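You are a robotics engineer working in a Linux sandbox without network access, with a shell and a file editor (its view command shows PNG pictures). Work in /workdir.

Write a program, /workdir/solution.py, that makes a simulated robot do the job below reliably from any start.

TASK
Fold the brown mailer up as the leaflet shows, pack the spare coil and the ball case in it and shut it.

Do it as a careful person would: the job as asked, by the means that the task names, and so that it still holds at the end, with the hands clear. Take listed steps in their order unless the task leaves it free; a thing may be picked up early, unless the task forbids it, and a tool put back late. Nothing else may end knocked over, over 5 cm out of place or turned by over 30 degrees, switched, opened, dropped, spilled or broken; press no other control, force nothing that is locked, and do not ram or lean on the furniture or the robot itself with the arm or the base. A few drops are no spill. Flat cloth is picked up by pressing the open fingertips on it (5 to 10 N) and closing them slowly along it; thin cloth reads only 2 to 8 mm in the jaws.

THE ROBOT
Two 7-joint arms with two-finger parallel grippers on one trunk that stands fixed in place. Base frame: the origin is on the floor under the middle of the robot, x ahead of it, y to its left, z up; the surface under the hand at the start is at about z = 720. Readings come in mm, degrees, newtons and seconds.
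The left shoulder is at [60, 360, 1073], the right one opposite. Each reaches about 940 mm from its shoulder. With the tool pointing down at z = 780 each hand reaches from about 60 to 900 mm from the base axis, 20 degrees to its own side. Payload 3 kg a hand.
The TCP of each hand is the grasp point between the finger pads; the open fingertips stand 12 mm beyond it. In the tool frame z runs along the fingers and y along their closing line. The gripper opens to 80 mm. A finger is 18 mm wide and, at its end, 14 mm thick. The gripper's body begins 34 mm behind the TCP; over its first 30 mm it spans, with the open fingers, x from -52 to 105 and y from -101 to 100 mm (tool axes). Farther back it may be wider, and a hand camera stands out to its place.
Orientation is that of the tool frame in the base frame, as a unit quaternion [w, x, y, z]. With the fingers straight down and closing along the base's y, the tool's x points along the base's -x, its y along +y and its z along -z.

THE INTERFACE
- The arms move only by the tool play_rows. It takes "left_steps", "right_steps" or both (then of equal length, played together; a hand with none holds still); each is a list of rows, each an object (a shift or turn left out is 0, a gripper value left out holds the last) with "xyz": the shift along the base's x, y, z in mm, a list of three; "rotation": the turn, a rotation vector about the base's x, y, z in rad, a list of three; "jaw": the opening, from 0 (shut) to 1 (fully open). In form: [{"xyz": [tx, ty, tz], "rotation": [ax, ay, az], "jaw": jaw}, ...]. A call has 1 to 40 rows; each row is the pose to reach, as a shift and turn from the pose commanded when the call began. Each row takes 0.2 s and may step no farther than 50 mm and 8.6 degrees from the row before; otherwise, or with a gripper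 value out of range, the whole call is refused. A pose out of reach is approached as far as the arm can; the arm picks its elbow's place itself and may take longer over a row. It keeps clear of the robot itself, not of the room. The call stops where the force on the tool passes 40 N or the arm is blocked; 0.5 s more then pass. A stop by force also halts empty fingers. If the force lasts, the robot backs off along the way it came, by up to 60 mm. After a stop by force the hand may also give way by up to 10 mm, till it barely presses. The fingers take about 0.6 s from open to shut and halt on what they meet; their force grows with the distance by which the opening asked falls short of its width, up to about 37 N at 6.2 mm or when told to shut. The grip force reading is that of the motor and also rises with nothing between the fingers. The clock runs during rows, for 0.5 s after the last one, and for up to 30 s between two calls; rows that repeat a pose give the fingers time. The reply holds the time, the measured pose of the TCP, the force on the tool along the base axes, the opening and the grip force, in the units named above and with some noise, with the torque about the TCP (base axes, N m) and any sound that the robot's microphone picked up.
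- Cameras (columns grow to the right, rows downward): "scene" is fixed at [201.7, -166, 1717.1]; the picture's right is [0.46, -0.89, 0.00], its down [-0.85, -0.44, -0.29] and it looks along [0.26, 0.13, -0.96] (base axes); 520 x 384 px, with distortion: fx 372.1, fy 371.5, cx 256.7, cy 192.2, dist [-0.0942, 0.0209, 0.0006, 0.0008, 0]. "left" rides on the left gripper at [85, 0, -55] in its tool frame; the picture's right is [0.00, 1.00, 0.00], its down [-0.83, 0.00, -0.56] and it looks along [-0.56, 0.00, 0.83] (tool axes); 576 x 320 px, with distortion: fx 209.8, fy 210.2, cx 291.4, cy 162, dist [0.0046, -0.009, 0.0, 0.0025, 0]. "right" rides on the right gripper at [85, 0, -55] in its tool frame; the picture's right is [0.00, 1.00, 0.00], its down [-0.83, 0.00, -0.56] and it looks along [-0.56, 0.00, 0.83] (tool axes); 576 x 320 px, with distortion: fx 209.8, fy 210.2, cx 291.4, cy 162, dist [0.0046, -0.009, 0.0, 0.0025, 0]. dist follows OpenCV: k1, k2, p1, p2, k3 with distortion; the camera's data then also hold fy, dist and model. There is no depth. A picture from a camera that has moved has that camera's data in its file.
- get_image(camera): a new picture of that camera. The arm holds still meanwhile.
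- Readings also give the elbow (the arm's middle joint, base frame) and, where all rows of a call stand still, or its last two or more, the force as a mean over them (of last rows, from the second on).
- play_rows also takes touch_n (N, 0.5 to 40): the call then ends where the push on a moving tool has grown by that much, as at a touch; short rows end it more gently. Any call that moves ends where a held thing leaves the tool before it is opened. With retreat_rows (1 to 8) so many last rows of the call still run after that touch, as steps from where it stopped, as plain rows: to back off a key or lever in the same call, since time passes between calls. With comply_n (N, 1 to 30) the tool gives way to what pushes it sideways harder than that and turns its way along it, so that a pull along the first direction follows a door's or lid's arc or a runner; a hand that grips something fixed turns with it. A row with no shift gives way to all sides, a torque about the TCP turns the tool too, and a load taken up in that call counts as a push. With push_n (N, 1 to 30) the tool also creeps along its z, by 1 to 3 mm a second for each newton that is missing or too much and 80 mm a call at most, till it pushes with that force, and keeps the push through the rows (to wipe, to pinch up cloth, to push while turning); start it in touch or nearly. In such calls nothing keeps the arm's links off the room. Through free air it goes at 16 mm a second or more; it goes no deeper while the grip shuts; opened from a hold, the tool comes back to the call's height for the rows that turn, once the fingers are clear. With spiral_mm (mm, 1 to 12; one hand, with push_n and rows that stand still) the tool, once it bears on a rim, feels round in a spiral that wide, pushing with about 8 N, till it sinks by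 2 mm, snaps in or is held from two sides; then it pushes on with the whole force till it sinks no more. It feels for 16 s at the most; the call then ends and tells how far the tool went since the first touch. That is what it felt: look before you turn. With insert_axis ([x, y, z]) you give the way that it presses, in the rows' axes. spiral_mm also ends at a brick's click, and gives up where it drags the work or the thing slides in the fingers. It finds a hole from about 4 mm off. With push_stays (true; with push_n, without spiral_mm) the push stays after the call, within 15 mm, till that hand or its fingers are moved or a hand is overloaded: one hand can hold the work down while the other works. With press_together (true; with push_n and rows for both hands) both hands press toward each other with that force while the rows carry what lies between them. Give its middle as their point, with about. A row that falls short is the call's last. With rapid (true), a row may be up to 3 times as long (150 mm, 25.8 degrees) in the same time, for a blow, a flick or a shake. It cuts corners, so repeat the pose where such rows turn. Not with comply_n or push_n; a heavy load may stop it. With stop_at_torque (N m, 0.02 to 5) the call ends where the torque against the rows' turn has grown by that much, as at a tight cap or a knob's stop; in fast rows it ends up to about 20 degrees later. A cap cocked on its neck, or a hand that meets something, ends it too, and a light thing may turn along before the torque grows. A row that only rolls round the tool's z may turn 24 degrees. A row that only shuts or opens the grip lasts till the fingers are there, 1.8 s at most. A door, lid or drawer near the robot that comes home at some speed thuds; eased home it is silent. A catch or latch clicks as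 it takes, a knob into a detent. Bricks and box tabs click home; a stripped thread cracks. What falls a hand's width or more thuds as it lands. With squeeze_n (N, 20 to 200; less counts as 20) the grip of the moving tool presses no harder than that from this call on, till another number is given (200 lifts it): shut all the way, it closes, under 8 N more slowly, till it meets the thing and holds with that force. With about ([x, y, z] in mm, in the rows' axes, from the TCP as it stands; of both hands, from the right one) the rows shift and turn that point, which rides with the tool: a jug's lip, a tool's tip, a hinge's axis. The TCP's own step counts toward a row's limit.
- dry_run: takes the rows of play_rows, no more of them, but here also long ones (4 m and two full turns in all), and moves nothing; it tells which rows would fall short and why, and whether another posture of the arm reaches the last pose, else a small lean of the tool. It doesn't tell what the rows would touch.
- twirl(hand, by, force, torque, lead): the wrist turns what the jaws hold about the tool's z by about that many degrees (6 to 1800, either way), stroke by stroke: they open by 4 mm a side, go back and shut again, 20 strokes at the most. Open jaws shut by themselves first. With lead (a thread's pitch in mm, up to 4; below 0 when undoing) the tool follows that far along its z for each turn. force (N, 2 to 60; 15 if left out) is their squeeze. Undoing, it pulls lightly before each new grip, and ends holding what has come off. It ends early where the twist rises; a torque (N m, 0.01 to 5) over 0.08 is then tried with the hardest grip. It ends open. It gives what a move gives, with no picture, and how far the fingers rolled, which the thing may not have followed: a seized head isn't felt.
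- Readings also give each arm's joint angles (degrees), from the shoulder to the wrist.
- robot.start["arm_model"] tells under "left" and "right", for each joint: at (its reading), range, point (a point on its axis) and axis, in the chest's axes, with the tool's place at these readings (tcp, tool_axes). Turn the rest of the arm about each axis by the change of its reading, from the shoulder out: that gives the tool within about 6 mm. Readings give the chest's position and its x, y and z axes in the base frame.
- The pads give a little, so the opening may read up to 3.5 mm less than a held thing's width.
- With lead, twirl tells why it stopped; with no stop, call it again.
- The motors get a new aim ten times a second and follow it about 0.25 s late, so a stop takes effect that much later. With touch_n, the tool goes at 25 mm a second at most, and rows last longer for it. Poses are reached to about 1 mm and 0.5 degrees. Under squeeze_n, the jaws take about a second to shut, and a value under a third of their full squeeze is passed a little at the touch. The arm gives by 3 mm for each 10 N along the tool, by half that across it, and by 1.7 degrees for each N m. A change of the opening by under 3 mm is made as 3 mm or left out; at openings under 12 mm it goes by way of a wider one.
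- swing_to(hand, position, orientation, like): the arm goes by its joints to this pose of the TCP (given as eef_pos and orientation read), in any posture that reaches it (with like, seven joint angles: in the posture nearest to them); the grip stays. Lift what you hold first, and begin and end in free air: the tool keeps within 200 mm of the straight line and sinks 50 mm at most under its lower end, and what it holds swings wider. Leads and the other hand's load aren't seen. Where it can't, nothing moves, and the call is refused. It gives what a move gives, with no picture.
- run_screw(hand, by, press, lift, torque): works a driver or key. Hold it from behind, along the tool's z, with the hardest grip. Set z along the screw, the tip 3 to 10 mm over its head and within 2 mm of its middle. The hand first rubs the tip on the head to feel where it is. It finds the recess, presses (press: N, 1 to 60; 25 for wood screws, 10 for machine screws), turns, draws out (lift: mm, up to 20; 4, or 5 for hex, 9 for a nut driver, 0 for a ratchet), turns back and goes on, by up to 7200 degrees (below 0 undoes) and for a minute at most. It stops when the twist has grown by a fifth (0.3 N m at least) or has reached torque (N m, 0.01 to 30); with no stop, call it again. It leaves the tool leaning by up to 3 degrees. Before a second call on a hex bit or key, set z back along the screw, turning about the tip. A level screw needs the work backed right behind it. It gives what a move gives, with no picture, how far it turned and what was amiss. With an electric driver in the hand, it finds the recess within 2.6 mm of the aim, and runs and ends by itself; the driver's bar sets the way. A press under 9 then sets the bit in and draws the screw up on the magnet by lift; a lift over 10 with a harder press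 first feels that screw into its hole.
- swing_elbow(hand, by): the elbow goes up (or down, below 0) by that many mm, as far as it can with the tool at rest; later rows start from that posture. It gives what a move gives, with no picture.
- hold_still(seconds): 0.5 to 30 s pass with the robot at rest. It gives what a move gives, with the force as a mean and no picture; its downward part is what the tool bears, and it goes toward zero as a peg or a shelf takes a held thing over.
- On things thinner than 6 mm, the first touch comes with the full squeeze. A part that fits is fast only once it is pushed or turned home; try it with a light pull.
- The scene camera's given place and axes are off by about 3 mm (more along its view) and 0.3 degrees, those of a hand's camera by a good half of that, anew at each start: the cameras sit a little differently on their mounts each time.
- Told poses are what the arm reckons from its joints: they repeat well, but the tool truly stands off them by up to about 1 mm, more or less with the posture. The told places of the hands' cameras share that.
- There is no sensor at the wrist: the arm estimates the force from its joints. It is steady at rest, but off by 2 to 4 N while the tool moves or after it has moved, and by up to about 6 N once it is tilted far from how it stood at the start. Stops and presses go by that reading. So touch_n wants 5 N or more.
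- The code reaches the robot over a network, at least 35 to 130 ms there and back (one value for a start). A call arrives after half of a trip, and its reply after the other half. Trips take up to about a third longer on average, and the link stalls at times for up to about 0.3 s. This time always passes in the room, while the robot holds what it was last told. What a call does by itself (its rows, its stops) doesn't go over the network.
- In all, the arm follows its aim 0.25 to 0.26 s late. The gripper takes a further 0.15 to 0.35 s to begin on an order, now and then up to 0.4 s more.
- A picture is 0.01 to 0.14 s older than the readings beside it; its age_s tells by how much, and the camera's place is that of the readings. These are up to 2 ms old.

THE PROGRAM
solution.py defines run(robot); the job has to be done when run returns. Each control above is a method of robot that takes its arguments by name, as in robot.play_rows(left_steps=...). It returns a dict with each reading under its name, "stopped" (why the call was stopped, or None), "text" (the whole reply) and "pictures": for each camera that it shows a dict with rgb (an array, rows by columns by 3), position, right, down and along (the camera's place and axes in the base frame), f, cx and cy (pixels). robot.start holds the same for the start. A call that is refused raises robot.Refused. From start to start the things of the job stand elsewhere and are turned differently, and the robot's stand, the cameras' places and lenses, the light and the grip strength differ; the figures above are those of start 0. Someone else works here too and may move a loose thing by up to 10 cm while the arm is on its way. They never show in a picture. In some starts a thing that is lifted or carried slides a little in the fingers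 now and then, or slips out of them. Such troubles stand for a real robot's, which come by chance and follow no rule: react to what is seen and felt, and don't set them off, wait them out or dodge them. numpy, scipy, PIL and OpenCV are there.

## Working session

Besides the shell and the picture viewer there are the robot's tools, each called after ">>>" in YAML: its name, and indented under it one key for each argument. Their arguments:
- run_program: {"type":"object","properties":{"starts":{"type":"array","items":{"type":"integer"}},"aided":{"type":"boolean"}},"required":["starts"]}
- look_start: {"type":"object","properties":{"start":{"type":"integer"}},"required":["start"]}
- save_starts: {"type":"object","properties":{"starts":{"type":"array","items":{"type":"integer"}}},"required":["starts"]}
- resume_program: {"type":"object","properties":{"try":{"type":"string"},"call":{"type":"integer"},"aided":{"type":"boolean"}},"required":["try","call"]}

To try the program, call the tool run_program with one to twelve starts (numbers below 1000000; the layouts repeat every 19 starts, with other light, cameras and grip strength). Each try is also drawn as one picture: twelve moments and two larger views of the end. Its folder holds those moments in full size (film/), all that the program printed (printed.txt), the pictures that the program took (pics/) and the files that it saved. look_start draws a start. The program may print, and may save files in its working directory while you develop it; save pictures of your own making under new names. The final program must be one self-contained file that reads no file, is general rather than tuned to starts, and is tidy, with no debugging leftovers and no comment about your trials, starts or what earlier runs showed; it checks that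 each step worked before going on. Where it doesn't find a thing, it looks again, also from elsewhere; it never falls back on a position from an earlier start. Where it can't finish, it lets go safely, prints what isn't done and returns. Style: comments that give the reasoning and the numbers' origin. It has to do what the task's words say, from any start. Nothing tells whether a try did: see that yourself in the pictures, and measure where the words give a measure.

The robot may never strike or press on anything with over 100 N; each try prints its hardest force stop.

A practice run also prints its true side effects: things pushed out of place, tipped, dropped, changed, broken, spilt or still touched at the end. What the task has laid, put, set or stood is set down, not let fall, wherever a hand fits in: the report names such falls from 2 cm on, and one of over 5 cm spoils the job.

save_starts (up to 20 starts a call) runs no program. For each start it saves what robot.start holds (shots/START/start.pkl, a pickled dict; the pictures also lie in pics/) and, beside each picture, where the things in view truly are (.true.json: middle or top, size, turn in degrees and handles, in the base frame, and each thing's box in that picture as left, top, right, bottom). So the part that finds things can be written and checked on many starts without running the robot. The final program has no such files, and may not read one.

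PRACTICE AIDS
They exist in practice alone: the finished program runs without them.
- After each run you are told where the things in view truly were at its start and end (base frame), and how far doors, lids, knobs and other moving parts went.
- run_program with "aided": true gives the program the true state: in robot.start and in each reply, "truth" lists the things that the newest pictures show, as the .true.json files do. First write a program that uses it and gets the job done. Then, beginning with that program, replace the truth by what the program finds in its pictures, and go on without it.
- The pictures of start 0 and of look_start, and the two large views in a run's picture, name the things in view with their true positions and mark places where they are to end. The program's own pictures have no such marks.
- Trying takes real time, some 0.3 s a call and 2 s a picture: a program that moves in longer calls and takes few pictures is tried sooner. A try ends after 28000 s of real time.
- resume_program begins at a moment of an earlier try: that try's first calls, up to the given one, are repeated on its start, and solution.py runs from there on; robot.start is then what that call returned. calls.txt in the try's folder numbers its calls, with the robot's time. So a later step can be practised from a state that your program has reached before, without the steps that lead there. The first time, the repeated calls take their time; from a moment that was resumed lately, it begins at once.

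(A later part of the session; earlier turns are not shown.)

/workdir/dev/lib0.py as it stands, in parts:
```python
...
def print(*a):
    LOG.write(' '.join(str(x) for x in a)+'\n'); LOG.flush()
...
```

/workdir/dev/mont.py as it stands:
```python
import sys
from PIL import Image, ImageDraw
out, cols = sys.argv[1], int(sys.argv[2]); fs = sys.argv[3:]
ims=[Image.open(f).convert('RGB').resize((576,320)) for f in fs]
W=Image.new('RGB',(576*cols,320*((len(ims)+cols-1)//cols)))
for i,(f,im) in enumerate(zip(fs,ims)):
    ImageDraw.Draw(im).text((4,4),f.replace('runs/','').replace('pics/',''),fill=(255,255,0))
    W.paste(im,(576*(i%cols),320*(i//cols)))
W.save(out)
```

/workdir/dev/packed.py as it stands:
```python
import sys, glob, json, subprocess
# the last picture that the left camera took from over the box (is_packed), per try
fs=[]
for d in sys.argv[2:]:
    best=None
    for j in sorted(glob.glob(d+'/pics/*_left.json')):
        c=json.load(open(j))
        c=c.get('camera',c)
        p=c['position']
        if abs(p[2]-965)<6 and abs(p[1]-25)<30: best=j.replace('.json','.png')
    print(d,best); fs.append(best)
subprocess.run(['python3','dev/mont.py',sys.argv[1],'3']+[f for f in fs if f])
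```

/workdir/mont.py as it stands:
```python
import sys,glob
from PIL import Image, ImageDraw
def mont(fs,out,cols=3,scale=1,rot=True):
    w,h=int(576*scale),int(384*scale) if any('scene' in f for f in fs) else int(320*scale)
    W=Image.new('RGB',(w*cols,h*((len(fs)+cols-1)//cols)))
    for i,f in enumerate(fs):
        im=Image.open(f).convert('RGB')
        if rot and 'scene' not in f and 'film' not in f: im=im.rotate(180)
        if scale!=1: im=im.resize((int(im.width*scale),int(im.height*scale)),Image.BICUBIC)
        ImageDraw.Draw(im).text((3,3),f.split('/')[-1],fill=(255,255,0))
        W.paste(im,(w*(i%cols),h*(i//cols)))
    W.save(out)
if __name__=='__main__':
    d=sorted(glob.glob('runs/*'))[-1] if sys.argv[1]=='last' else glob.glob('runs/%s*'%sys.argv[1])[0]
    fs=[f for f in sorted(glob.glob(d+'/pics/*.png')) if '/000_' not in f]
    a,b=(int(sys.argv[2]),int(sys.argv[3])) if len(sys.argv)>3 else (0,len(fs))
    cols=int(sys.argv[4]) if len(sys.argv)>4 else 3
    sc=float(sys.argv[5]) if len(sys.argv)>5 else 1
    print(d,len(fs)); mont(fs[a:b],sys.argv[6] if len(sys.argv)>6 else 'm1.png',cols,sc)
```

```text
truly, parts that move: brown mailer right back ear turns from 90 (shut) to 0 (open) degrees: 0 at the start, 0 to 145 on the way, 89.5 at the end; brown mailer right lid wing turns from 90 (shut) to 0 (open) degrees: 0 at the start, 0 to 153.8 on the way, 91.4 at the end; brown mailer right outer wall turns from 90 (shut) to 0 (open) degrees: -0 at the start, -0.2 to 90.5 on the way, 89.5 at the end; brown mailer right wall top turns from 90 (shut) to 0 (open) degrees: 0 at the start, -1.4 to 91.4 on the way, 88.3 at the end; brown mailer right inner wall turns from 90 (shut) to 0 (open) degrees: 0 at the start, 0 to 135.8 on the way, 91 at the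 end; brown mailer back wall turns from 90 (shut) to 0 (open) degrees: -0 at the start, -0 to 91.3 on the way, 91.1 at the end; brown mailer lid turns from 90 (shut) to 0 (open) degrees: -0 at the start, -4.3 to 91.5 on the way, 91.5 at the end; brown mailer left front ear turns from 90 (shut) to 0 (open) degrees: -0 at the start, -36 to 143.1 on the way, 89.5 at the end
Trouble: the flap slipped off the finger.
Trouble: stopped in row 4 (right hand): the held thing left the tool; the commanded pose is now the measured one.
Trouble: stopped in row 13 (right hand): the held thing left the tool; the commanded pose is now the measured one.
The mailer is folded, packed and shut.

start 318: the program ran to its end; ended at 1005 s after 474 calls; force stops 0; side effects: none; picture: runs/099_start318/film.png
truly, at the start (base frame, mm): brown mailer middle [573.0, 5.0, 721.0], turned -142.0 degrees; spare coil middle [497.0, 309.0, 729.0], turned 108.0 degrees; brown mailer inside top [576.0, 2.0, 723.0], turned -142.0 degrees; ball case middle [630.0, -276.0, 729.0], turned 145.0 degrees; brown mailer right lid wing middle [597.0, -186.0, 721.0], turned to 0.0 degrees (shut 90.0, open 0.0); brown mailer tuck flap middle [723.0, -186.0, 721.0], turned to -0.0 degrees (shut 90.0, open 0.0); brown mailer lid middle [675.0, -125.0, 721.0], turned to -0.0 degrees (shut 90.0, open 0.0); brown mailer right back ear middle [538.0, -126.0, 721.0], turned to 0.0 degrees (shut 90.0, open 0.0); brown mailer back wall middle [624.0, -61.0, 721.0], turned to -0.0 degrees (shut 90.0, open 0.0); brown mailer left lid wing middle [753.0, -63.0, 721.0], turned to 0.0 degrees (shut 90.0, open 0.0); brown mailer left front ear middle [608.0, 136.0, 721.0], turned to -0.0 degrees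 (shut 90.0, open 0.0); brown mailer front wall middle [522.0, 70.0, 721.0], turned to 0.0 degrees (shut 90.0, open 0.0); brown mailer left back ear middle [708.0, 7.0, 721.0], turned to 0.0 degrees (shut 90.0, open 0.0); brown mailer right outer wall middle [479.0, -69.0, 721.0], turned to -0.0 degrees (shut 90.0, open 0.0); brown mailer right wall top middle [453.0, -90.0, 721.0], turned to 0.0 degrees (shut 90.0, open 0.0); brown mailer left outer wall middle [667.0, 78.0, 721.0], turned to -0.0 degrees (shut 90.0, open 0.0)
truly, at the end (base frame, mm): brown mailer left wall top middle [537.0, 107.0, 783.0], turned to 88.1 degrees (shut 90.0, open 0.0); brown mailer right wall top middle [531.0, -64.0, 783.0], turned to 87.7 degrees (shut 90.0, open 0.0); brown mailer left outer wall middle [537.0, 110.0, 752.0], turned to 89.5 degrees (shut 90.0, open 0.0); brown mailer right outer wall middle [531.0, -67.0, 752.0], turned to 89.5 degrees (shut 90.0, open 0.0); brown mailer left lid wing middle [538.0, 97.0, 758.0], turned to 92.8 degrees (shut 90.0, open 0.0); brown mailer right lid wing middle [533.0, -55.0, 758.0], turned to 91.1 degrees (shut 90.0, open 0.0); brown mailer left inner wall middle [537.0, 103.0, 753.0], turned to 91.3 degrees (shut 90.0, open 0.0); brown mailer right inner wall middle [531.0, -60.0, 753.0], turned to 91.6 degrees (shut 90.0, open 0.0); brown mailer lid middle [534.0, 21.0, 780.0], turned to 91.5 degrees (shut 90.0, open 0.0); brown mailer front wall middle [481.0, 23.0, 752.0], turned to 89.3 degrees (shut 90.0, open 0.0); brown mailer back wall middle [586.0, 20.0, 752.0], turned to 91.1 degrees (shut 90.0, open 0.0)
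truly, parts that move: brown mailer right lid wing turns from 90 (shut) to 0 (open) degrees: 0 at the start, 0 to 153.4 on the way, 91.1 at the end; brown mailer tuck flap turns from 90 (shut) to 0 (open) degrees: -0 at the start, -6.9 to 114.6 on the way, 88.1 at the end; brown mailer lid turns from 90 (shut) to 0 (open) degrees: -0 at the start, -1.2 to 91.5 on the way, 91.5 at the end; brown mailer right back ear turns from 90 (shut) to 0 (open) degrees: 0 at the start, 0 to 147.9 on the way, 89.5 at the end; brown mailer back wall turns from 90 (shut) to 0 (open) degrees: -0 at the start, -0 to 91.3 on the way, 91.1 at the end; brown mailer left lid wing turns from 90 (shut) to 0 (open) degrees: 0 at the start, 0 to 156.1 on the way, 92.8 at the end; brown mailer left front ear turns from 90 (shut) to 0 (open) degrees: -0 at the start, -42.1 to 142.4 on the way, 89.4 at the end; brown mailer front wall turns from 90 (shut) to 0 (open) degrees: 0 at the start, 0 to 150.3 on the way, 89.3 at the end
The mailer is folded, packed and shut.
```

```bash
cd /workdir; python3 dev/packed.py /tmp/m1.png runs/099_start*; md5sum solution.py runs/099_start318/solution.py runs/098_start300/solution.py
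```

```text
runs/099_start205 runs/099_start205/pics/434_left.png
runs/099_start310 runs/099_start310/pics/418_left.png
runs/099_start311 runs/099_start311/pics/409_left.png
runs/099_start312 runs/099_start312/pics/451_left.png
runs/099_start313 runs/099_start313/pics/417_left.png
runs/099_start314 runs/099_start314/pics/388_left.png
runs/099_start315 runs/099_start315/pics/444_left.png
runs/099_start316 runs/099_start316/pics/406_left.png
runs/099_start317 runs/099_start317/pics/520_left.png
runs/099_start318 runs/099_start318/pics/449_left.png
e428e5eacd12d960568a0121a7437313  solution.py
e428e5eacd12d960568a0121a7437313  runs/099_start318/solution.py
e428e5eacd12d960568a0121a7437313  runs/098_start300/solution.py
```

View /tmp/m1.png

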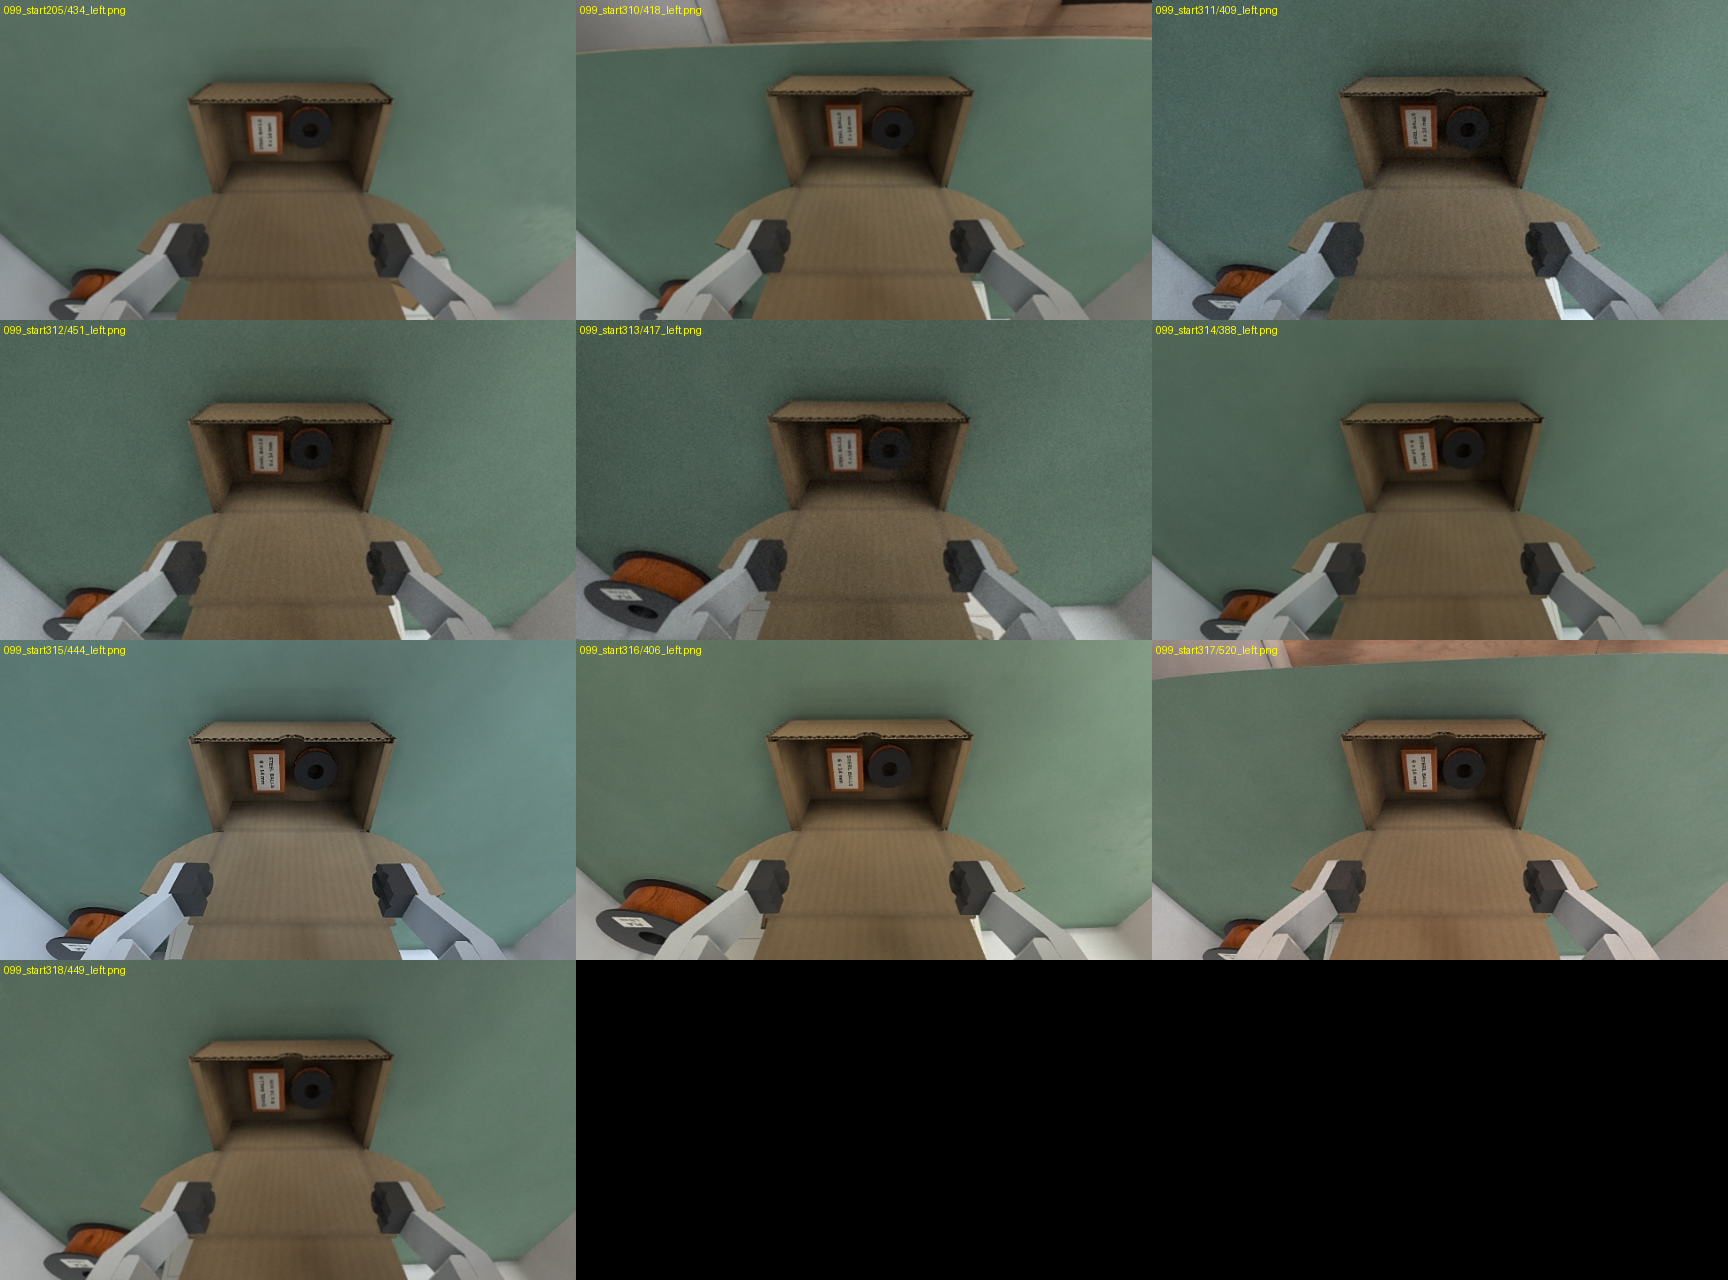

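View /workdir/runs/099_start317/film.png

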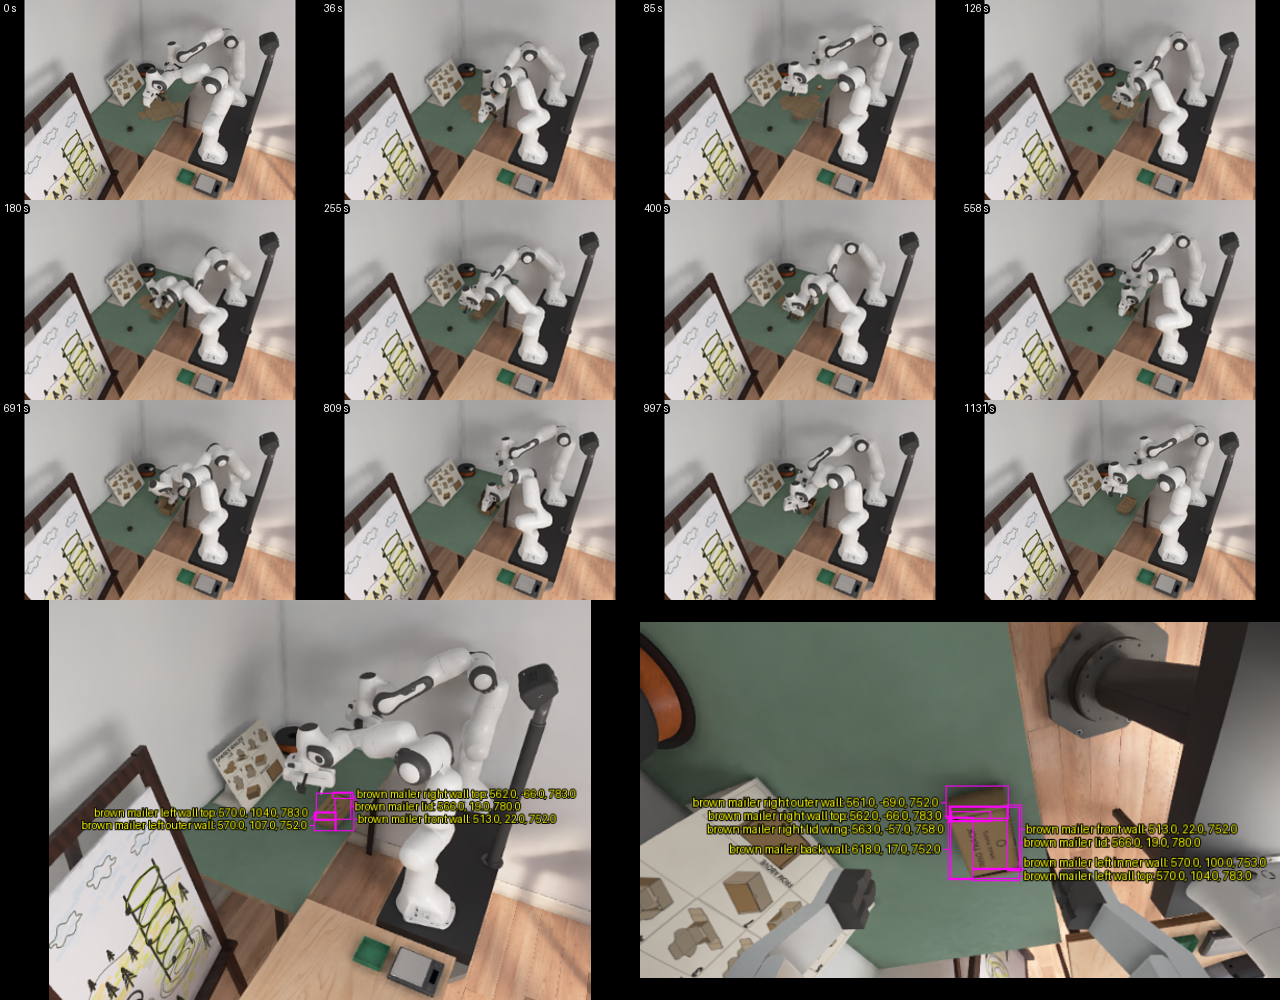

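>>> run_program:
  starts: [319]

```text
start 319: the program ran to its end; ended at 1014 s after 492 calls; force stops 1, the hardest at 40 N; side effects: none; picture: runs/100_start319/film.png
truly, at the start (base frame, mm): brown mailer middle [491.0, 86.0, 721.0], turned -125.0 degrees; spare coil middle [633.0, 281.0, 729.0], turned -51.0 degrees; brown mailer inside top [494.0, 84.0, 723.0], turned -125.0 degrees; ball case middle [600.0, -195.0, 729.0], turned -172.0 degrees; brown mailer right lid wing middle [568.0, -90.0, 721.0], turned to 0.0 degrees (shut 90.0, open 0.0); brown mailer right back ear middle [495.0, -49.0, 721.0], turned to 0.0 degrees (shut 90.0, open 0.0); brown mailer lid middle [625.0, -9.0, 721.0], turned to -0.0 degrees (shut 90.0, open 0.0); brown mailer right wall top middle [402.0, -38.0, 721.0], turned to 0.0 degrees (shut 90.0, open 0.0); brown mailer right inner wall middle [383.0, -65.0, 721.0], turned to 0.0 degrees (shut 90.0, open 0.0); brown mailer right outer wall middle [422.0, -11.0, 721.0], turned to -0.0 degrees (shut 90.0, open 0.0); brown mailer tuck flap middle [688.0, -54.0, 721.0], turned to -0.0 degrees (shut 90.0, open 0.0); brown mailer back wall middle [559.0, 38.0, 721.0], turned to -0.0 degrees (shut 90.0, open 0.0); brown mailer left front ear middle [487.0, 222.0, 721.0], turned to -0.0 degrees (shut 90.0, open 0.0); brown mailer left wall top middle [579.0, 211.0, 721.0], turned to 0.0 degrees (shut 90.0, open 0.0); brown mailer left outer wall middle [560.0, 183.0, 721.0], turned to -0.0 degrees (shut 90.0, open 0.0); brown mailer left inner wall middle [599.0, 238.0, 721.0], turned to 0.0 degrees (shut 90.0, open 0.0)
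truly, at the end (base frame, mm): brown mailer left wall top middle [535.0, 104.0, 783.0], turned to 87.0 degrees (shut 90.0, open 0.0); brown mailer right wall top middle [530.0, -66.0, 783.0], turned to 88.9 degrees (shut 90.0, open 0.0); brown mailer left outer wall middle [535.0, 107.0, 752.0], turned to 89.5 degrees (shut 90.0, open 0.0); brown mailer left lid wing middle [536.0, 95.0, 758.0], turned to 92.3 degrees (shut 90.0, open 0.0); brown mailer right outer wall middle [530.0, -70.0, 752.0], turned to 89.5 degrees (shut 90.0, open 0.0); brown mailer right lid wing middle [532.0, -58.0, 758.0], turned to 91.3 degrees (shut 90.0, open 0.0); brown mailer left inner wall middle [535.0, 100.0, 753.0], turned to 92.3 degrees (shut 90.0, open 0.0); brown mailer right inner wall middle [530.0, -62.0, 753.0], turned to 90.4 degrees (shut 90.0, open 0.0); brown mailer lid middle [533.0, 19.0, 780.0], turned to 91.5 degrees (shut 90.0, open 0.0); brown mailer front wall middle [480.0, 20.0, 752.0], turned to 89.3 degrees (shut 90.0, open 0.0); brown mailer back wall middle [584.0, 17.0, 752.0], turned to 91.1 degrees (shut 90.0, open 0.0)
truly, parts that move: brown mailer right lid wing turns from 90 (shut) to 0 (open) degrees: 0 at the start, 0 to 154.2 on the way, 91.3 at the end; brown mailer right back ear turns from 90 (shut) to 0 (open) degrees: 0 at the start, 0 to 145.7 on the way, 89.4 at the end; brown mailer lid turns from 90 (shut) to 0 (open) degrees: -0 at the start, -4 to 91.5 on the way, 91.5 at the end; brown mailer right wall top turns from 90 (shut) to 0 (open) degrees: 0 at the start, -0.9 to 90.5 on the way, 88.9 at the end; brown mailer right inner wall turns from 90 (shut) to 0 (open) degrees: 0 at the start, 0 to 137.4 on the way, 90.4 at the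 end; brown mailer right outer wall turns from 90 (shut) to 0 (open) degrees: -0 at the start, -2.5 to 90.5 on the way, 89.5 at the end; brown mailer tuck flap turns from 90 (shut) to 0 (open) degrees: -0 at the start, -8.6 to 113.9 on the way, 88.1 at the end; brown mailer back wall turns from 90 (shut) to 0 (open) degrees: -0 at the start, -0 to 91.3 on the way, 91.1 at the end
Trouble: the coil is not between the fingers.
The mailer is folded, packed and shut.
```

```bash
cd /workdir; python3 - <<'E'
for t in ('099_start312','099_start314'):
    L=[l.split() for l in open(f'runs/{t}/calls.txt') if l[0].isdigit()]
    out=[];last=0;n=0;h=0
    for l in L:
        if l[3]=='get_image':
            if n>3: out.append(f"{l[0]}@{float(l[1]):.0f}s:{n}c/{h}h")
            n=0;h=0
        else:
            n+=1;h+=l[3]=='hold_still'
    print(t,' '.join(out))
E
```

```text
099_start312 20@25s:11c/0h 34@40s:10c/0h 50@68s:14c/0h 66@94s:11c/0h 86@130s:16c/1h 107@170s:19c/1h 138@243s:29c/2h 162@299s:22c/2h 186@354s:22c/2h 203@396s:15c/1h 220@440s:15c/1h 241@482s:19c/1h 252@506s:10c/0h 296@605s:43c/11h 305@618s:8c/0h 311@625s:4c/0h 351@718s:39c/11h 360@729s:8c/0h 375@753s:11c/0h 383@763s:4c/0h 395@786s:11c/0h 406@800s:7c/0h 422@842s:15c/1h 428@850s:4c/0h 444@892s:15c/1h 459@924s:13c/1h 477@962s:16c/2h
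099_start314 17@33s:10c/0h 38@70s:17c/1h 56@104s:16c/1h 84@174s:26c/2h 108@230s:22c/2h 132@285s:22c/2h 149@325s:15c/1h 166@365s:15c/1h 187@406s:19c/1h 198@431s:10c/0h 238@522s:39c/11h 247@534s:8c/0h 253@540s:4c/0h 293@632s:39c/11h 302@645s:8c/0h 317@667s:11c/0h 325@679s:4c/0h 337@698s:11c/0h 348@713s:7c/0h 364@756s:15c/1h 370@764s:4c/0h 386@805s:15c/1h 401@838s:13c/1h 415@872s:12c/2h
```

```bash
cd /workdir; python3 - <<'E'
def show(t,a,b):
    L=[l.split() for l in open(f'runs/{t}/calls.txt') if l[0].isdigit()]
    print(t,a,b,' '.join(f"{L[i][3][0]}{float(L[i][1])-float(L[i-1][1]):.1f}" for i in range(a-1,b)))
show('099_start312',2,68);show('099_start314',2,20)
show('099_start312',88,138);show('099_start314',40,84)
show('099_start312',253,296);show('099_start314',199,238)
show('099_start312',461,477);show('099_start314',403,415)
E
python3 dev/packed.py /tmp/m1.png runs/100_start319; python3 dev/mont.py /tmp/m3.png 2 $(python3 dev/packed.py /tmp/m1.png runs/100_start319 | cut -d' ' -f2) $(ls runs/100_start319/pics/*_left.png | tail -1) $(ls runs/099_start312/pics/*_left.png | tail -1) $(ls runs/099_start312/pics/*_right.png | tail -1)
```

```text
099_start312 2 68 g0.0 g0.0 p2.4 g0.0 g0.0 p3.2 g0.1 p2.0 p1.2 p2.4 p1.5 p1.0 p1.1 p1.3 s1.7 p0.7 s1.6 p0.8 g0.1 g0.0 p2.2 g0.0 p1.6 p1.1 p2.6 p1.4 p0.9 p1.2 p1.3 p0.8 s1.5 p0.7 g0.1 g0.0 p3.3 p1.1 p2.2 p2.5 p1.1 p1.8 p2.6 p2.3 p0.9 s2.6 p1.0 s2.9 p1.3 p1.6 g0.0 g0.0 p2.3 g0.2 g0.1 p4.1 p1.2 p3.9 p2.1 p0.9 p1.6 p1.3 s2.9 p1.1 s2.6 p1.9 g0.1 g0.0 g0.2
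099_start314 2 20 g0.1 g0.0 p2.3 g0.1 g0.0 p4.3 p1.1 p8.6 p2.1 p1.5 p1.2 s2.8 p1.3 s2.7 p1.5 g0.0 g0.1 g0.2 g0.0
099_start312 88 138 p3.1 p2.4 p2.5 p2.4 p1.3 p1.9 p1.4 p1.2 p3.0 p0.9 p2.9 h5.6 p2.1 p1.2 p1.3 s1.7 p1.1 s1.6 p1.5 g0.1 g0.0 s3.5 p3.9 p2.5 p1.6 p2.3 p1.3 p2.0 p1.3 p1.6 p0.9 p3.0 h5.5 p2.0 p1.1 p1.1 p1.7 p2.5 p1.8 p1.3 p1.7 p5.8 h11.5 p3.2 p0.9 p1.3 s2.5 p1.0 s3.1 p1.6 g0.0
099_start314 40 84 p3.1 p2.4 p2.5 p2.4 p1.3 p2.0 p1.3 p2.9 h5.6 p2.1 p1.2 p1.3 s1.7 p1.2 s1.5 p1.5 g0.0 g0.1 s3.4 p3.7 p2.6 p2.0 p2.4 p1.3 p1.9 p1.6 p0.9 p3.0 h5.5 p2.0 p1.1 p0.9 p1.4 p2.5 p1.7 p6.2 h11.5 p3.2 p0.9 p1.4 s2.5 p1.0 s3.1 p1.6 g0.0
099_start312 253 296 p3.6 p3.2 p1.2 h1.0 p7.0 h6.5 p2.6 p1.5 p2.2 p8.5 p2.5 p1.1 p1.0 p3.1 p2.0 p1.7 h2.1 p1.1 h2.0 p1.0 h2.0 p1.0 h2.0 p2.4 p1.4 p2.3 h2.0 p1.8 h2.0 p2.0 h1.6 p1.5 h1.5 p0.8 h1.5 p3.4 p3.1 p1.2 p2.3 p1.9 s2.0 p2.7 p1.3 g0.1
099_start314 199 238 p3.6 p3.1 p1.3 h1.0 p7.0 h6.5 p2.5 p1.4 p2.1 p9.1 p1.3 p3.1 p1.6 p1.7 h2.1 p1.8 h2.0 p1.3 h2.1 p1.5 h2.1 p2.4 h2.1 p0.9 h2.0 p3.0 h1.5 p1.3 h1.6 p0.7 h1.6 p3.3 p3.1 p1.2 p1.7 p1.9 s2.1 p1.3 p1.4 g0.0
099_start312 461 477 p2.8 p3.6 p1.5 p1.5 p0.8 p4.7 p1.5 p0.8 p1.1 p2.2 h3.5 p3.3 p2.2 s1.4 p1.2 h5.5 g0.1
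099_start314 403 415 p2.8 p3.6 p1.5 p4.9 p1.3 p2.6 h3.6 p3.3 p2.2 s1.4 p1.1 h5.6 g0.0
runs/100_start319 runs/100_start319/pics/467_left.png
```

View /tmp/m3.png

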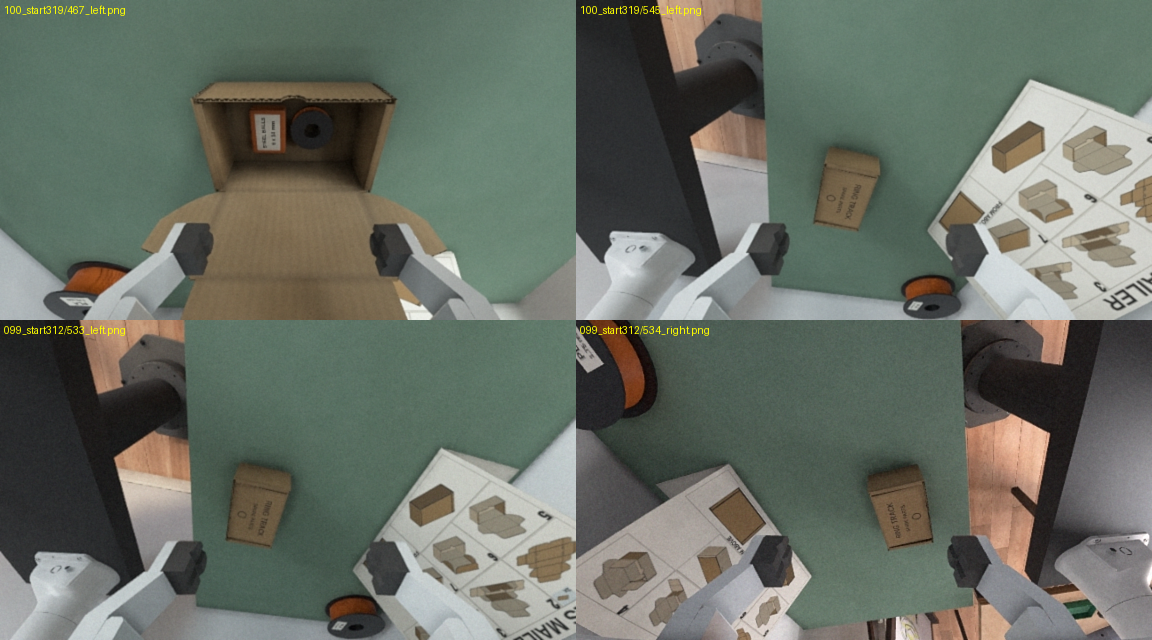

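```bash
cd /workdir; md5sum solution.py runs/100_start319/solution.py; python3 -m py_compile solution.py && echo compiles; python3 -m pyflakes solution.py 2>/dev/null; grep -n -i -E "truth|open\(|imwrite|imread|pickle|trial|earlier|debug|TODO|start [0-9]|print\(" solution.py; sed -n 420,640p solution.py
```

```text
e428e5eacd12d960568a0121a7437313  solution.py
e428e5eacd12d960568a0121a7437313  runs/100_start319/solution.py
compiles
472:    def cover(trial):
473:        solids = mailer_shape(trial)
1301:            print("Trouble: %s." % trouble)
1486:            print("Could not %s: %s." % (name, trouble))
1487:            print("Not done: %s." % "; ".join(name for name, _ in steps[number:]))
1493:    print("The mailer is folded, packed and shut.")
        return cv2.remap(self.maps[name], pixels.astype(np.float32), None, cv2.INTER_LINEAR)

    def mask(self, solids):
        return filled(self.maps["card"].shape, [self.pixels(solid) for solid in solids if len(solid)]) > 0

    def rim(self, solids):
        """Points 4 pixels apart round the solids' joint outline, as blends of their corners, with outward normals."""
        corners = self.pixels(np.vstack(solids))
        ends = np.cumsum([0] + [len(solid) for solid in solids])
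        hulls = [a + cv2.convexHull(np.float32(corners[a:b]), returnPoints=False)[:, 0] for a, b in zip(ends, ends[1:])]
        first, second = np.concatenate(hulls), np.concatenate([np.roll(hull, -1) for hull in hulls])
        sides = corners[second] - corners[first]
        lengths = np.linalg.norm(sides, axis=1) + 1e-9
        normals = turned(sides / lengths[:, None], -90)
        counts = np.int32(np.minimum(lengths / 4, 60).round())
        side = np.repeat(np.arange(len(sides)), counts)
        part = ((np.arange(len(side)) - (np.cumsum(counts) - counts)[side] + 0.5) / counts[side])[:, None]
        unit = np.eye(len(corners))
        blend = unit[first[side]] * (1 - part) + unit[second[side]] * part
        # A point is on the joint outline if the pixels just outside it lie in none of the hulls.
        free, starts = np.ones(len(side), bool), np.cumsum([0] + [len(hull) for hull in hulls])[:-1]
        for gap in (0.5, 3):
            outside = (blend @ corners + gap * normals[side]) @ normals.T - (corners[first] * normals).sum(1)
            free &= (np.maximum.reduceat(outside, starts, 1) > 0).all(1)
        return blend[free], normals[side][free]

    def edge_offsets(self, name, spots, normals, reach):
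        """How many pixels out along each normal the thing gives way to the table; nan where that is not seen."""
        offsets = np.arange(-reach - 3, reach + 3.1, 0.5)
        line = self.sample(name, spots[:, None] + offsets[:, None] * normals[:, None])
        # An edge is a crossing of 0 with the thing plain to see 3 pixels before it, and the table 3 pixels behind.
        window = np.lib.stride_tricks.sliding_window_view(line, 13, 1)
        crossing = (window[..., 6] > 0) & (window[..., 7] <= 0)
        crossing &= (window[..., :4].mean(-1) > 0.6) & (window[..., -3:].mean(-1) < -0.6)
        exact = offsets[6:-6] + 0.5 * window[..., 6] / np.maximum(window[..., 6] - window[..., 7], 1e-6)
        nearest = np.where(crossing, np.abs(exact), np.inf).argmin(1)
        return np.where(crossing.any(1), exact[np.arange(len(spots)), nearest], np.nan)


def filled(size, point_sets):
    """A mask with the hull of each set of (column, row) points filled, to a sixteenth of a pixel."""
    mask = np.zeros(size, np.uint8)
    for points in point_sets:
        cv2.fillConvexPoly(mask, cv2.convexHull(np.int32(points * 16)), 1, shift=4)
    return mask


def search(views, state, guesses, stride):
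    """Of the guessed creases and of nearby places, those with which the mailer's outline covers the most card.

    It looks up to 30 mm and 12 degrees away for each unit of stride.
    """
    def cover(trial):
        solids = mailer_shape(trial)
        return sum(view.maps["card"][view.mask(solids)].sum() for view in views)

    for size in (2 * stride, stride):
        state = max(({**state, **guess} for guess in guesses), key=cover, default=state)
        for key, step in (("x", 5), ("y", 5), ("yaw", 2)):
            state = max(({**state, key: state[key] + k * step * size} for k in (0, -1, 1, -2, 2)), key=cover)
    return max(({**state, **guess} for guess in guesses), key=cover, default=state)


def refine(views, name, shape, state, spread):
    """Least-squares fit of a shape's outline to the edges in the named map of each view.

    spread names the values to fit, and how far each may be expected to be off. Returns the new state, and the part
    of the visible outline that has an edge within 1.5 pixels.
    """
    def corners(view, state):
        return view.pixels(np.vstack(shape(state))) + [state.get((view.hand, axis), 0) for axis in "uv"]

    keys, start = list(spread), state
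    pull = np.diag(1 / vec(*spread.values()) ** 2)
    for reach in (12, 8, 5, 4, 4):  # pixels, fewer as the fit closes in
        slopes, errors, in_sight = [], [], 0
        for view in views:
            blend, normals = view.rim(shape(state))
            spots = blend @ corners(view, state)
            nudged = [blend @ corners(view, {**state, key: state[key] + 1}) for key in keys]
            slopes.append(((nudged - spots) * normals).sum(-1).T)
            errors.append(view.edge_offsets(name, spots, normals, reach))
            either_side = view.sample(name, spots[:, None] + vec(-4, 4)[:, None] * normals[:, None])
            in_sight += (np.abs(either_side).min(1) > 0.6).sum()
        slopes, errors = np.vstack(slopes), np.concatenate(errors)
        found = np.isfinite(errors)
        slopes, errors = slopes[found], errors[found]
        back = vec(*(start[key] - state[key] for key in keys))
        change = np.zeros(len(pull))
        for _ in range(4):  # edges that do not agree with the rest weigh less each time
            weighted = slopes.T / (1 + ((errors - slopes @ change) / (reach / 4)) ** 2)
            change = np.linalg.solve(weighted @ slopes + pull, weighted @ errors + pull @ back)
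        state = {**state, **{key: state[key] + step for key, step in zip(keys, change)}}
    return state, (np.abs(errors - slopes @ change) < 1.5).sum() / max(in_sight, 20)


class Plan:
    """The table as seen from above, as far as the arms reach, put together from the maps of several views."""
    CELL = 5
    X, Y = np.mgrid[100:1200:CELL, -700:700:CELL]

    def __init__(self, views):
        points = np.dstack([self.X, self.Y, np.full(self.X.shape, TABLE)])
        spots = [view.pixels(points) for view in views]
        self.maps = {name: np.max([view.sample(name, at) for view, at in zip(views, spots)], 0).clip(0, 1)
                     for name in views[0].maps}
        self.ground = self.maps["table"]

    def drawn(self, solids):
        return filled(self.X.shape, [(solid[:, 1::-1] - (self.Y[0, 0], self.X[0, 0])) / self.CELL for solid in solids])

    def at(self, values, xy):
        return values.flat[np.argmin(np.hypot(self.X - xy[0], self.Y - xy[1]))]

    def distance(self, mask):
        return cv2.distanceTransform(np.uint8(mask == 0), cv2.DIST_L2, 5) * self.CELL

    def add_ground(self, solids):
        """Let the blank count as ground, since things may lie against it or on it."""
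        self.ground = np.maximum(self.ground, self.maps["card"] * self.drawn(solids))

    def front_edge(self):
        """The nearest x at which a hand's breadth of table shows."""
        return self.X[np.argmax((self.maps["table"] > 0.5).sum(1) * self.CELL > 100), 0]

    def obstacles(self, edge):
        """Where something 85 mm broad, more than the coil or the case, hides the ground: leaflet, spool or wall."""
        hidden = (self.maps["thing"] > 0.5) & (self.ground < 0.5) & (self.X > edge)
        return cv2.morphologyEx(np.uint8(hidden), cv2.MORPH_OPEN, np.ones((17, 17))) > 0

    def find(self, name, shape, turns, edge):
        """Where the shape shows its colour and has ground 10 to 25 mm round it. Returns a state and a score up to 1."""
        # What hangs over the table's edge cannot be told from the floor, so it gets a middling score.
        colour, ground = (np.where(self.X < edge, np.float32(0.6), values)
                          for values in (self.maps[name] * (1 - self.ground), self.ground))
        row, column = np.array(self.X.shape) // 2
        best = (-np.inf,)
        for yaw in turns:
            inside = self.drawn(shape({"x": self.X[row, 0], "y": self.Y[0, column], "yaw": yaw}))
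            ring = cv2.dilate(inside, np.ones((11, 11))) - cv2.dilate(inside, np.ones((5, 5)))
            left, top, width, height = cv2.boundingRect(ring)
            score = np.prod([
                cv2.filter2D(values, -1, np.float32(part[top:top + height, left:left + width] / part.sum()),
                             anchor=(int(column - left), int(row - top)), borderType=cv2.BORDER_CONSTANT)
                for values, part in ((colour, cv2.erode(inside, np.ones((3, 3)))), (ground, ring))], 0)
            best = max(best, (score.max(), self.X.flat[score.argmax()], self.Y.flat[score.argmax()], yaw))
        return dict(zip(("x", "y", "yaw"), map(float, best[1:]))), best[0]


# The job.

# turns: the yaws to try when it is sought. widths: how wide it is between the fingers, by the camera's bearing from its
# own x. x: its place in the box, where the two lie side by side with 7 mm between them.
Item = namedtuple("Item", "shape turns widths x")
ITEMS = {
    "case": Item(case_shape, range(0, 180, 30), dict(zip(range(0, 360, 90), 2 * [CASE_WIDTH, CASE_LENGTH])), 28),
    "coil": Item(coil_shape, [0], dict.fromkeys(range(0, 360, 30), COIL), -24),
}
LOOK_HEIGHT = 330.0  # from here a hand's camera sees the whole blank, at about 2 mm a pixel
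LOOKOUTS = ((480, 230), (660, 330), (420, 330), (600, 170))  # x, and y to each hand's own side
CAMERA_SHIFTS = [(hand, axis) for hand in SIDE for axis in "uv"]
GOOD_FIT = 0.6  # the part of the outline that a fit has to find; a right one finds 0.8 or more
PACK_LEAN = 6.0  # leaning forward by this much, a hand in the box clears the open lid
HAND_ROOM = 260.0  # so far from the box's middle a hand clears the wings, which end at 130, however it turns
SIDE_GRIP = -15.0  # the y at which a side wall is worked: near its middle, but clear of the lid and the hand on it
PIVOT = (0, 45)  # about the middle of the flat blank
# Pairs of inner corners of the blank's outline that face each other. One is beside a front ear, and the other
# beside the far back ear or the far end of the tuck flap.
NOOKS = [vec((side * x, y), (-side * (EAR_HINGE + EAR), -HALF_BASE_Y))
         for x, y in ((EAR_HINGE + EAR, HALF_BASE_Y), (TUCK_OUTLINE[0][0], 210)) for side in (-1, 1)]


class Job:
    """The moves, and what is known of the table. Poses are in the mailer's frame wherever self.go plays them."""

    def __init__(self, robot):
        self.arms = Arms(robot)
        self.mailer, self.items = None, {}  # their states, as last seen
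        self.plan = self.obstacles = None
        self.edge = self.foot = None  # the x of the table's front edge, and of the nearest obstacle ahead
        self.lid_hand = None  # the hand that steadies the box by its lid
        self.inside = dict.fromkeys(ITEMS, 0)  # how much of each thing's colour was last seen in the box
        self.laid_out, self.retries = False, 0

    @property
    def box(self):
        return Frame.of(self.mailer)

    def go(self, hand, *poses, **options):
        self.arms.move({hand: list(poses)}, self.box, **options)

    def free_hands(self):
        return [hand for hand in SIDE if hand != self.lid_hand]

    def retire(self, *hands):
        """Up and back to the hand's own side, where it is out of the other's way and sees the whole mailer."""
        frame = self.box if self.laid_out else self.work_place()
        for hand in hands or SIDE:
            now, side = self.arms.at(hand, frame), SIDE[hand]
            # Nearer to the robot than 520 the elbows would lean back and out, the right one against the wall.
            lookout = Pose((side * 240, max(520 - frame.xy[0], -15)), LOOK_HEIGHT, -90 + side * 75)
            if now.z < 300:
                path = [now.but(z=max(now.z, 130))]
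                if self.mailer.get("back wall", 0) > 20:
                    path.append(Pose((side * 240, -15), 160, -90 + side * 45))  # round the raised lid
                self.arms.move({hand: path}, frame)
            if np.linalg.norm(self.arms.at(hand, frame).position() - lookout.position()) > 30:
                self.arms.swing(hand, frame.pose(lookout))
        self.arms.move({hand: [self.arms.at(hand).but(jaw=80)] for hand in hands or SIDE})

    def back_off(self):
        """Let go of the card, draw the fingers out the way they point, and retire. A hand that holds the lid stays."""
        for hand in self.free_hands():
            now = self.arms.measured(hand)
            if now.z < 300:
                loose = now.backed(3).but(jaw=min(self.arms.width(hand) + 20, 80))
                self.arms.move({hand: [now.backed(3), loose, now.backed(45)]}, step=8, yielding=True)
        self.retire(*self.free_hands())

    # Finding things. The hands' cameras do it all: they see finer than the scene camera, which the arms block.
```

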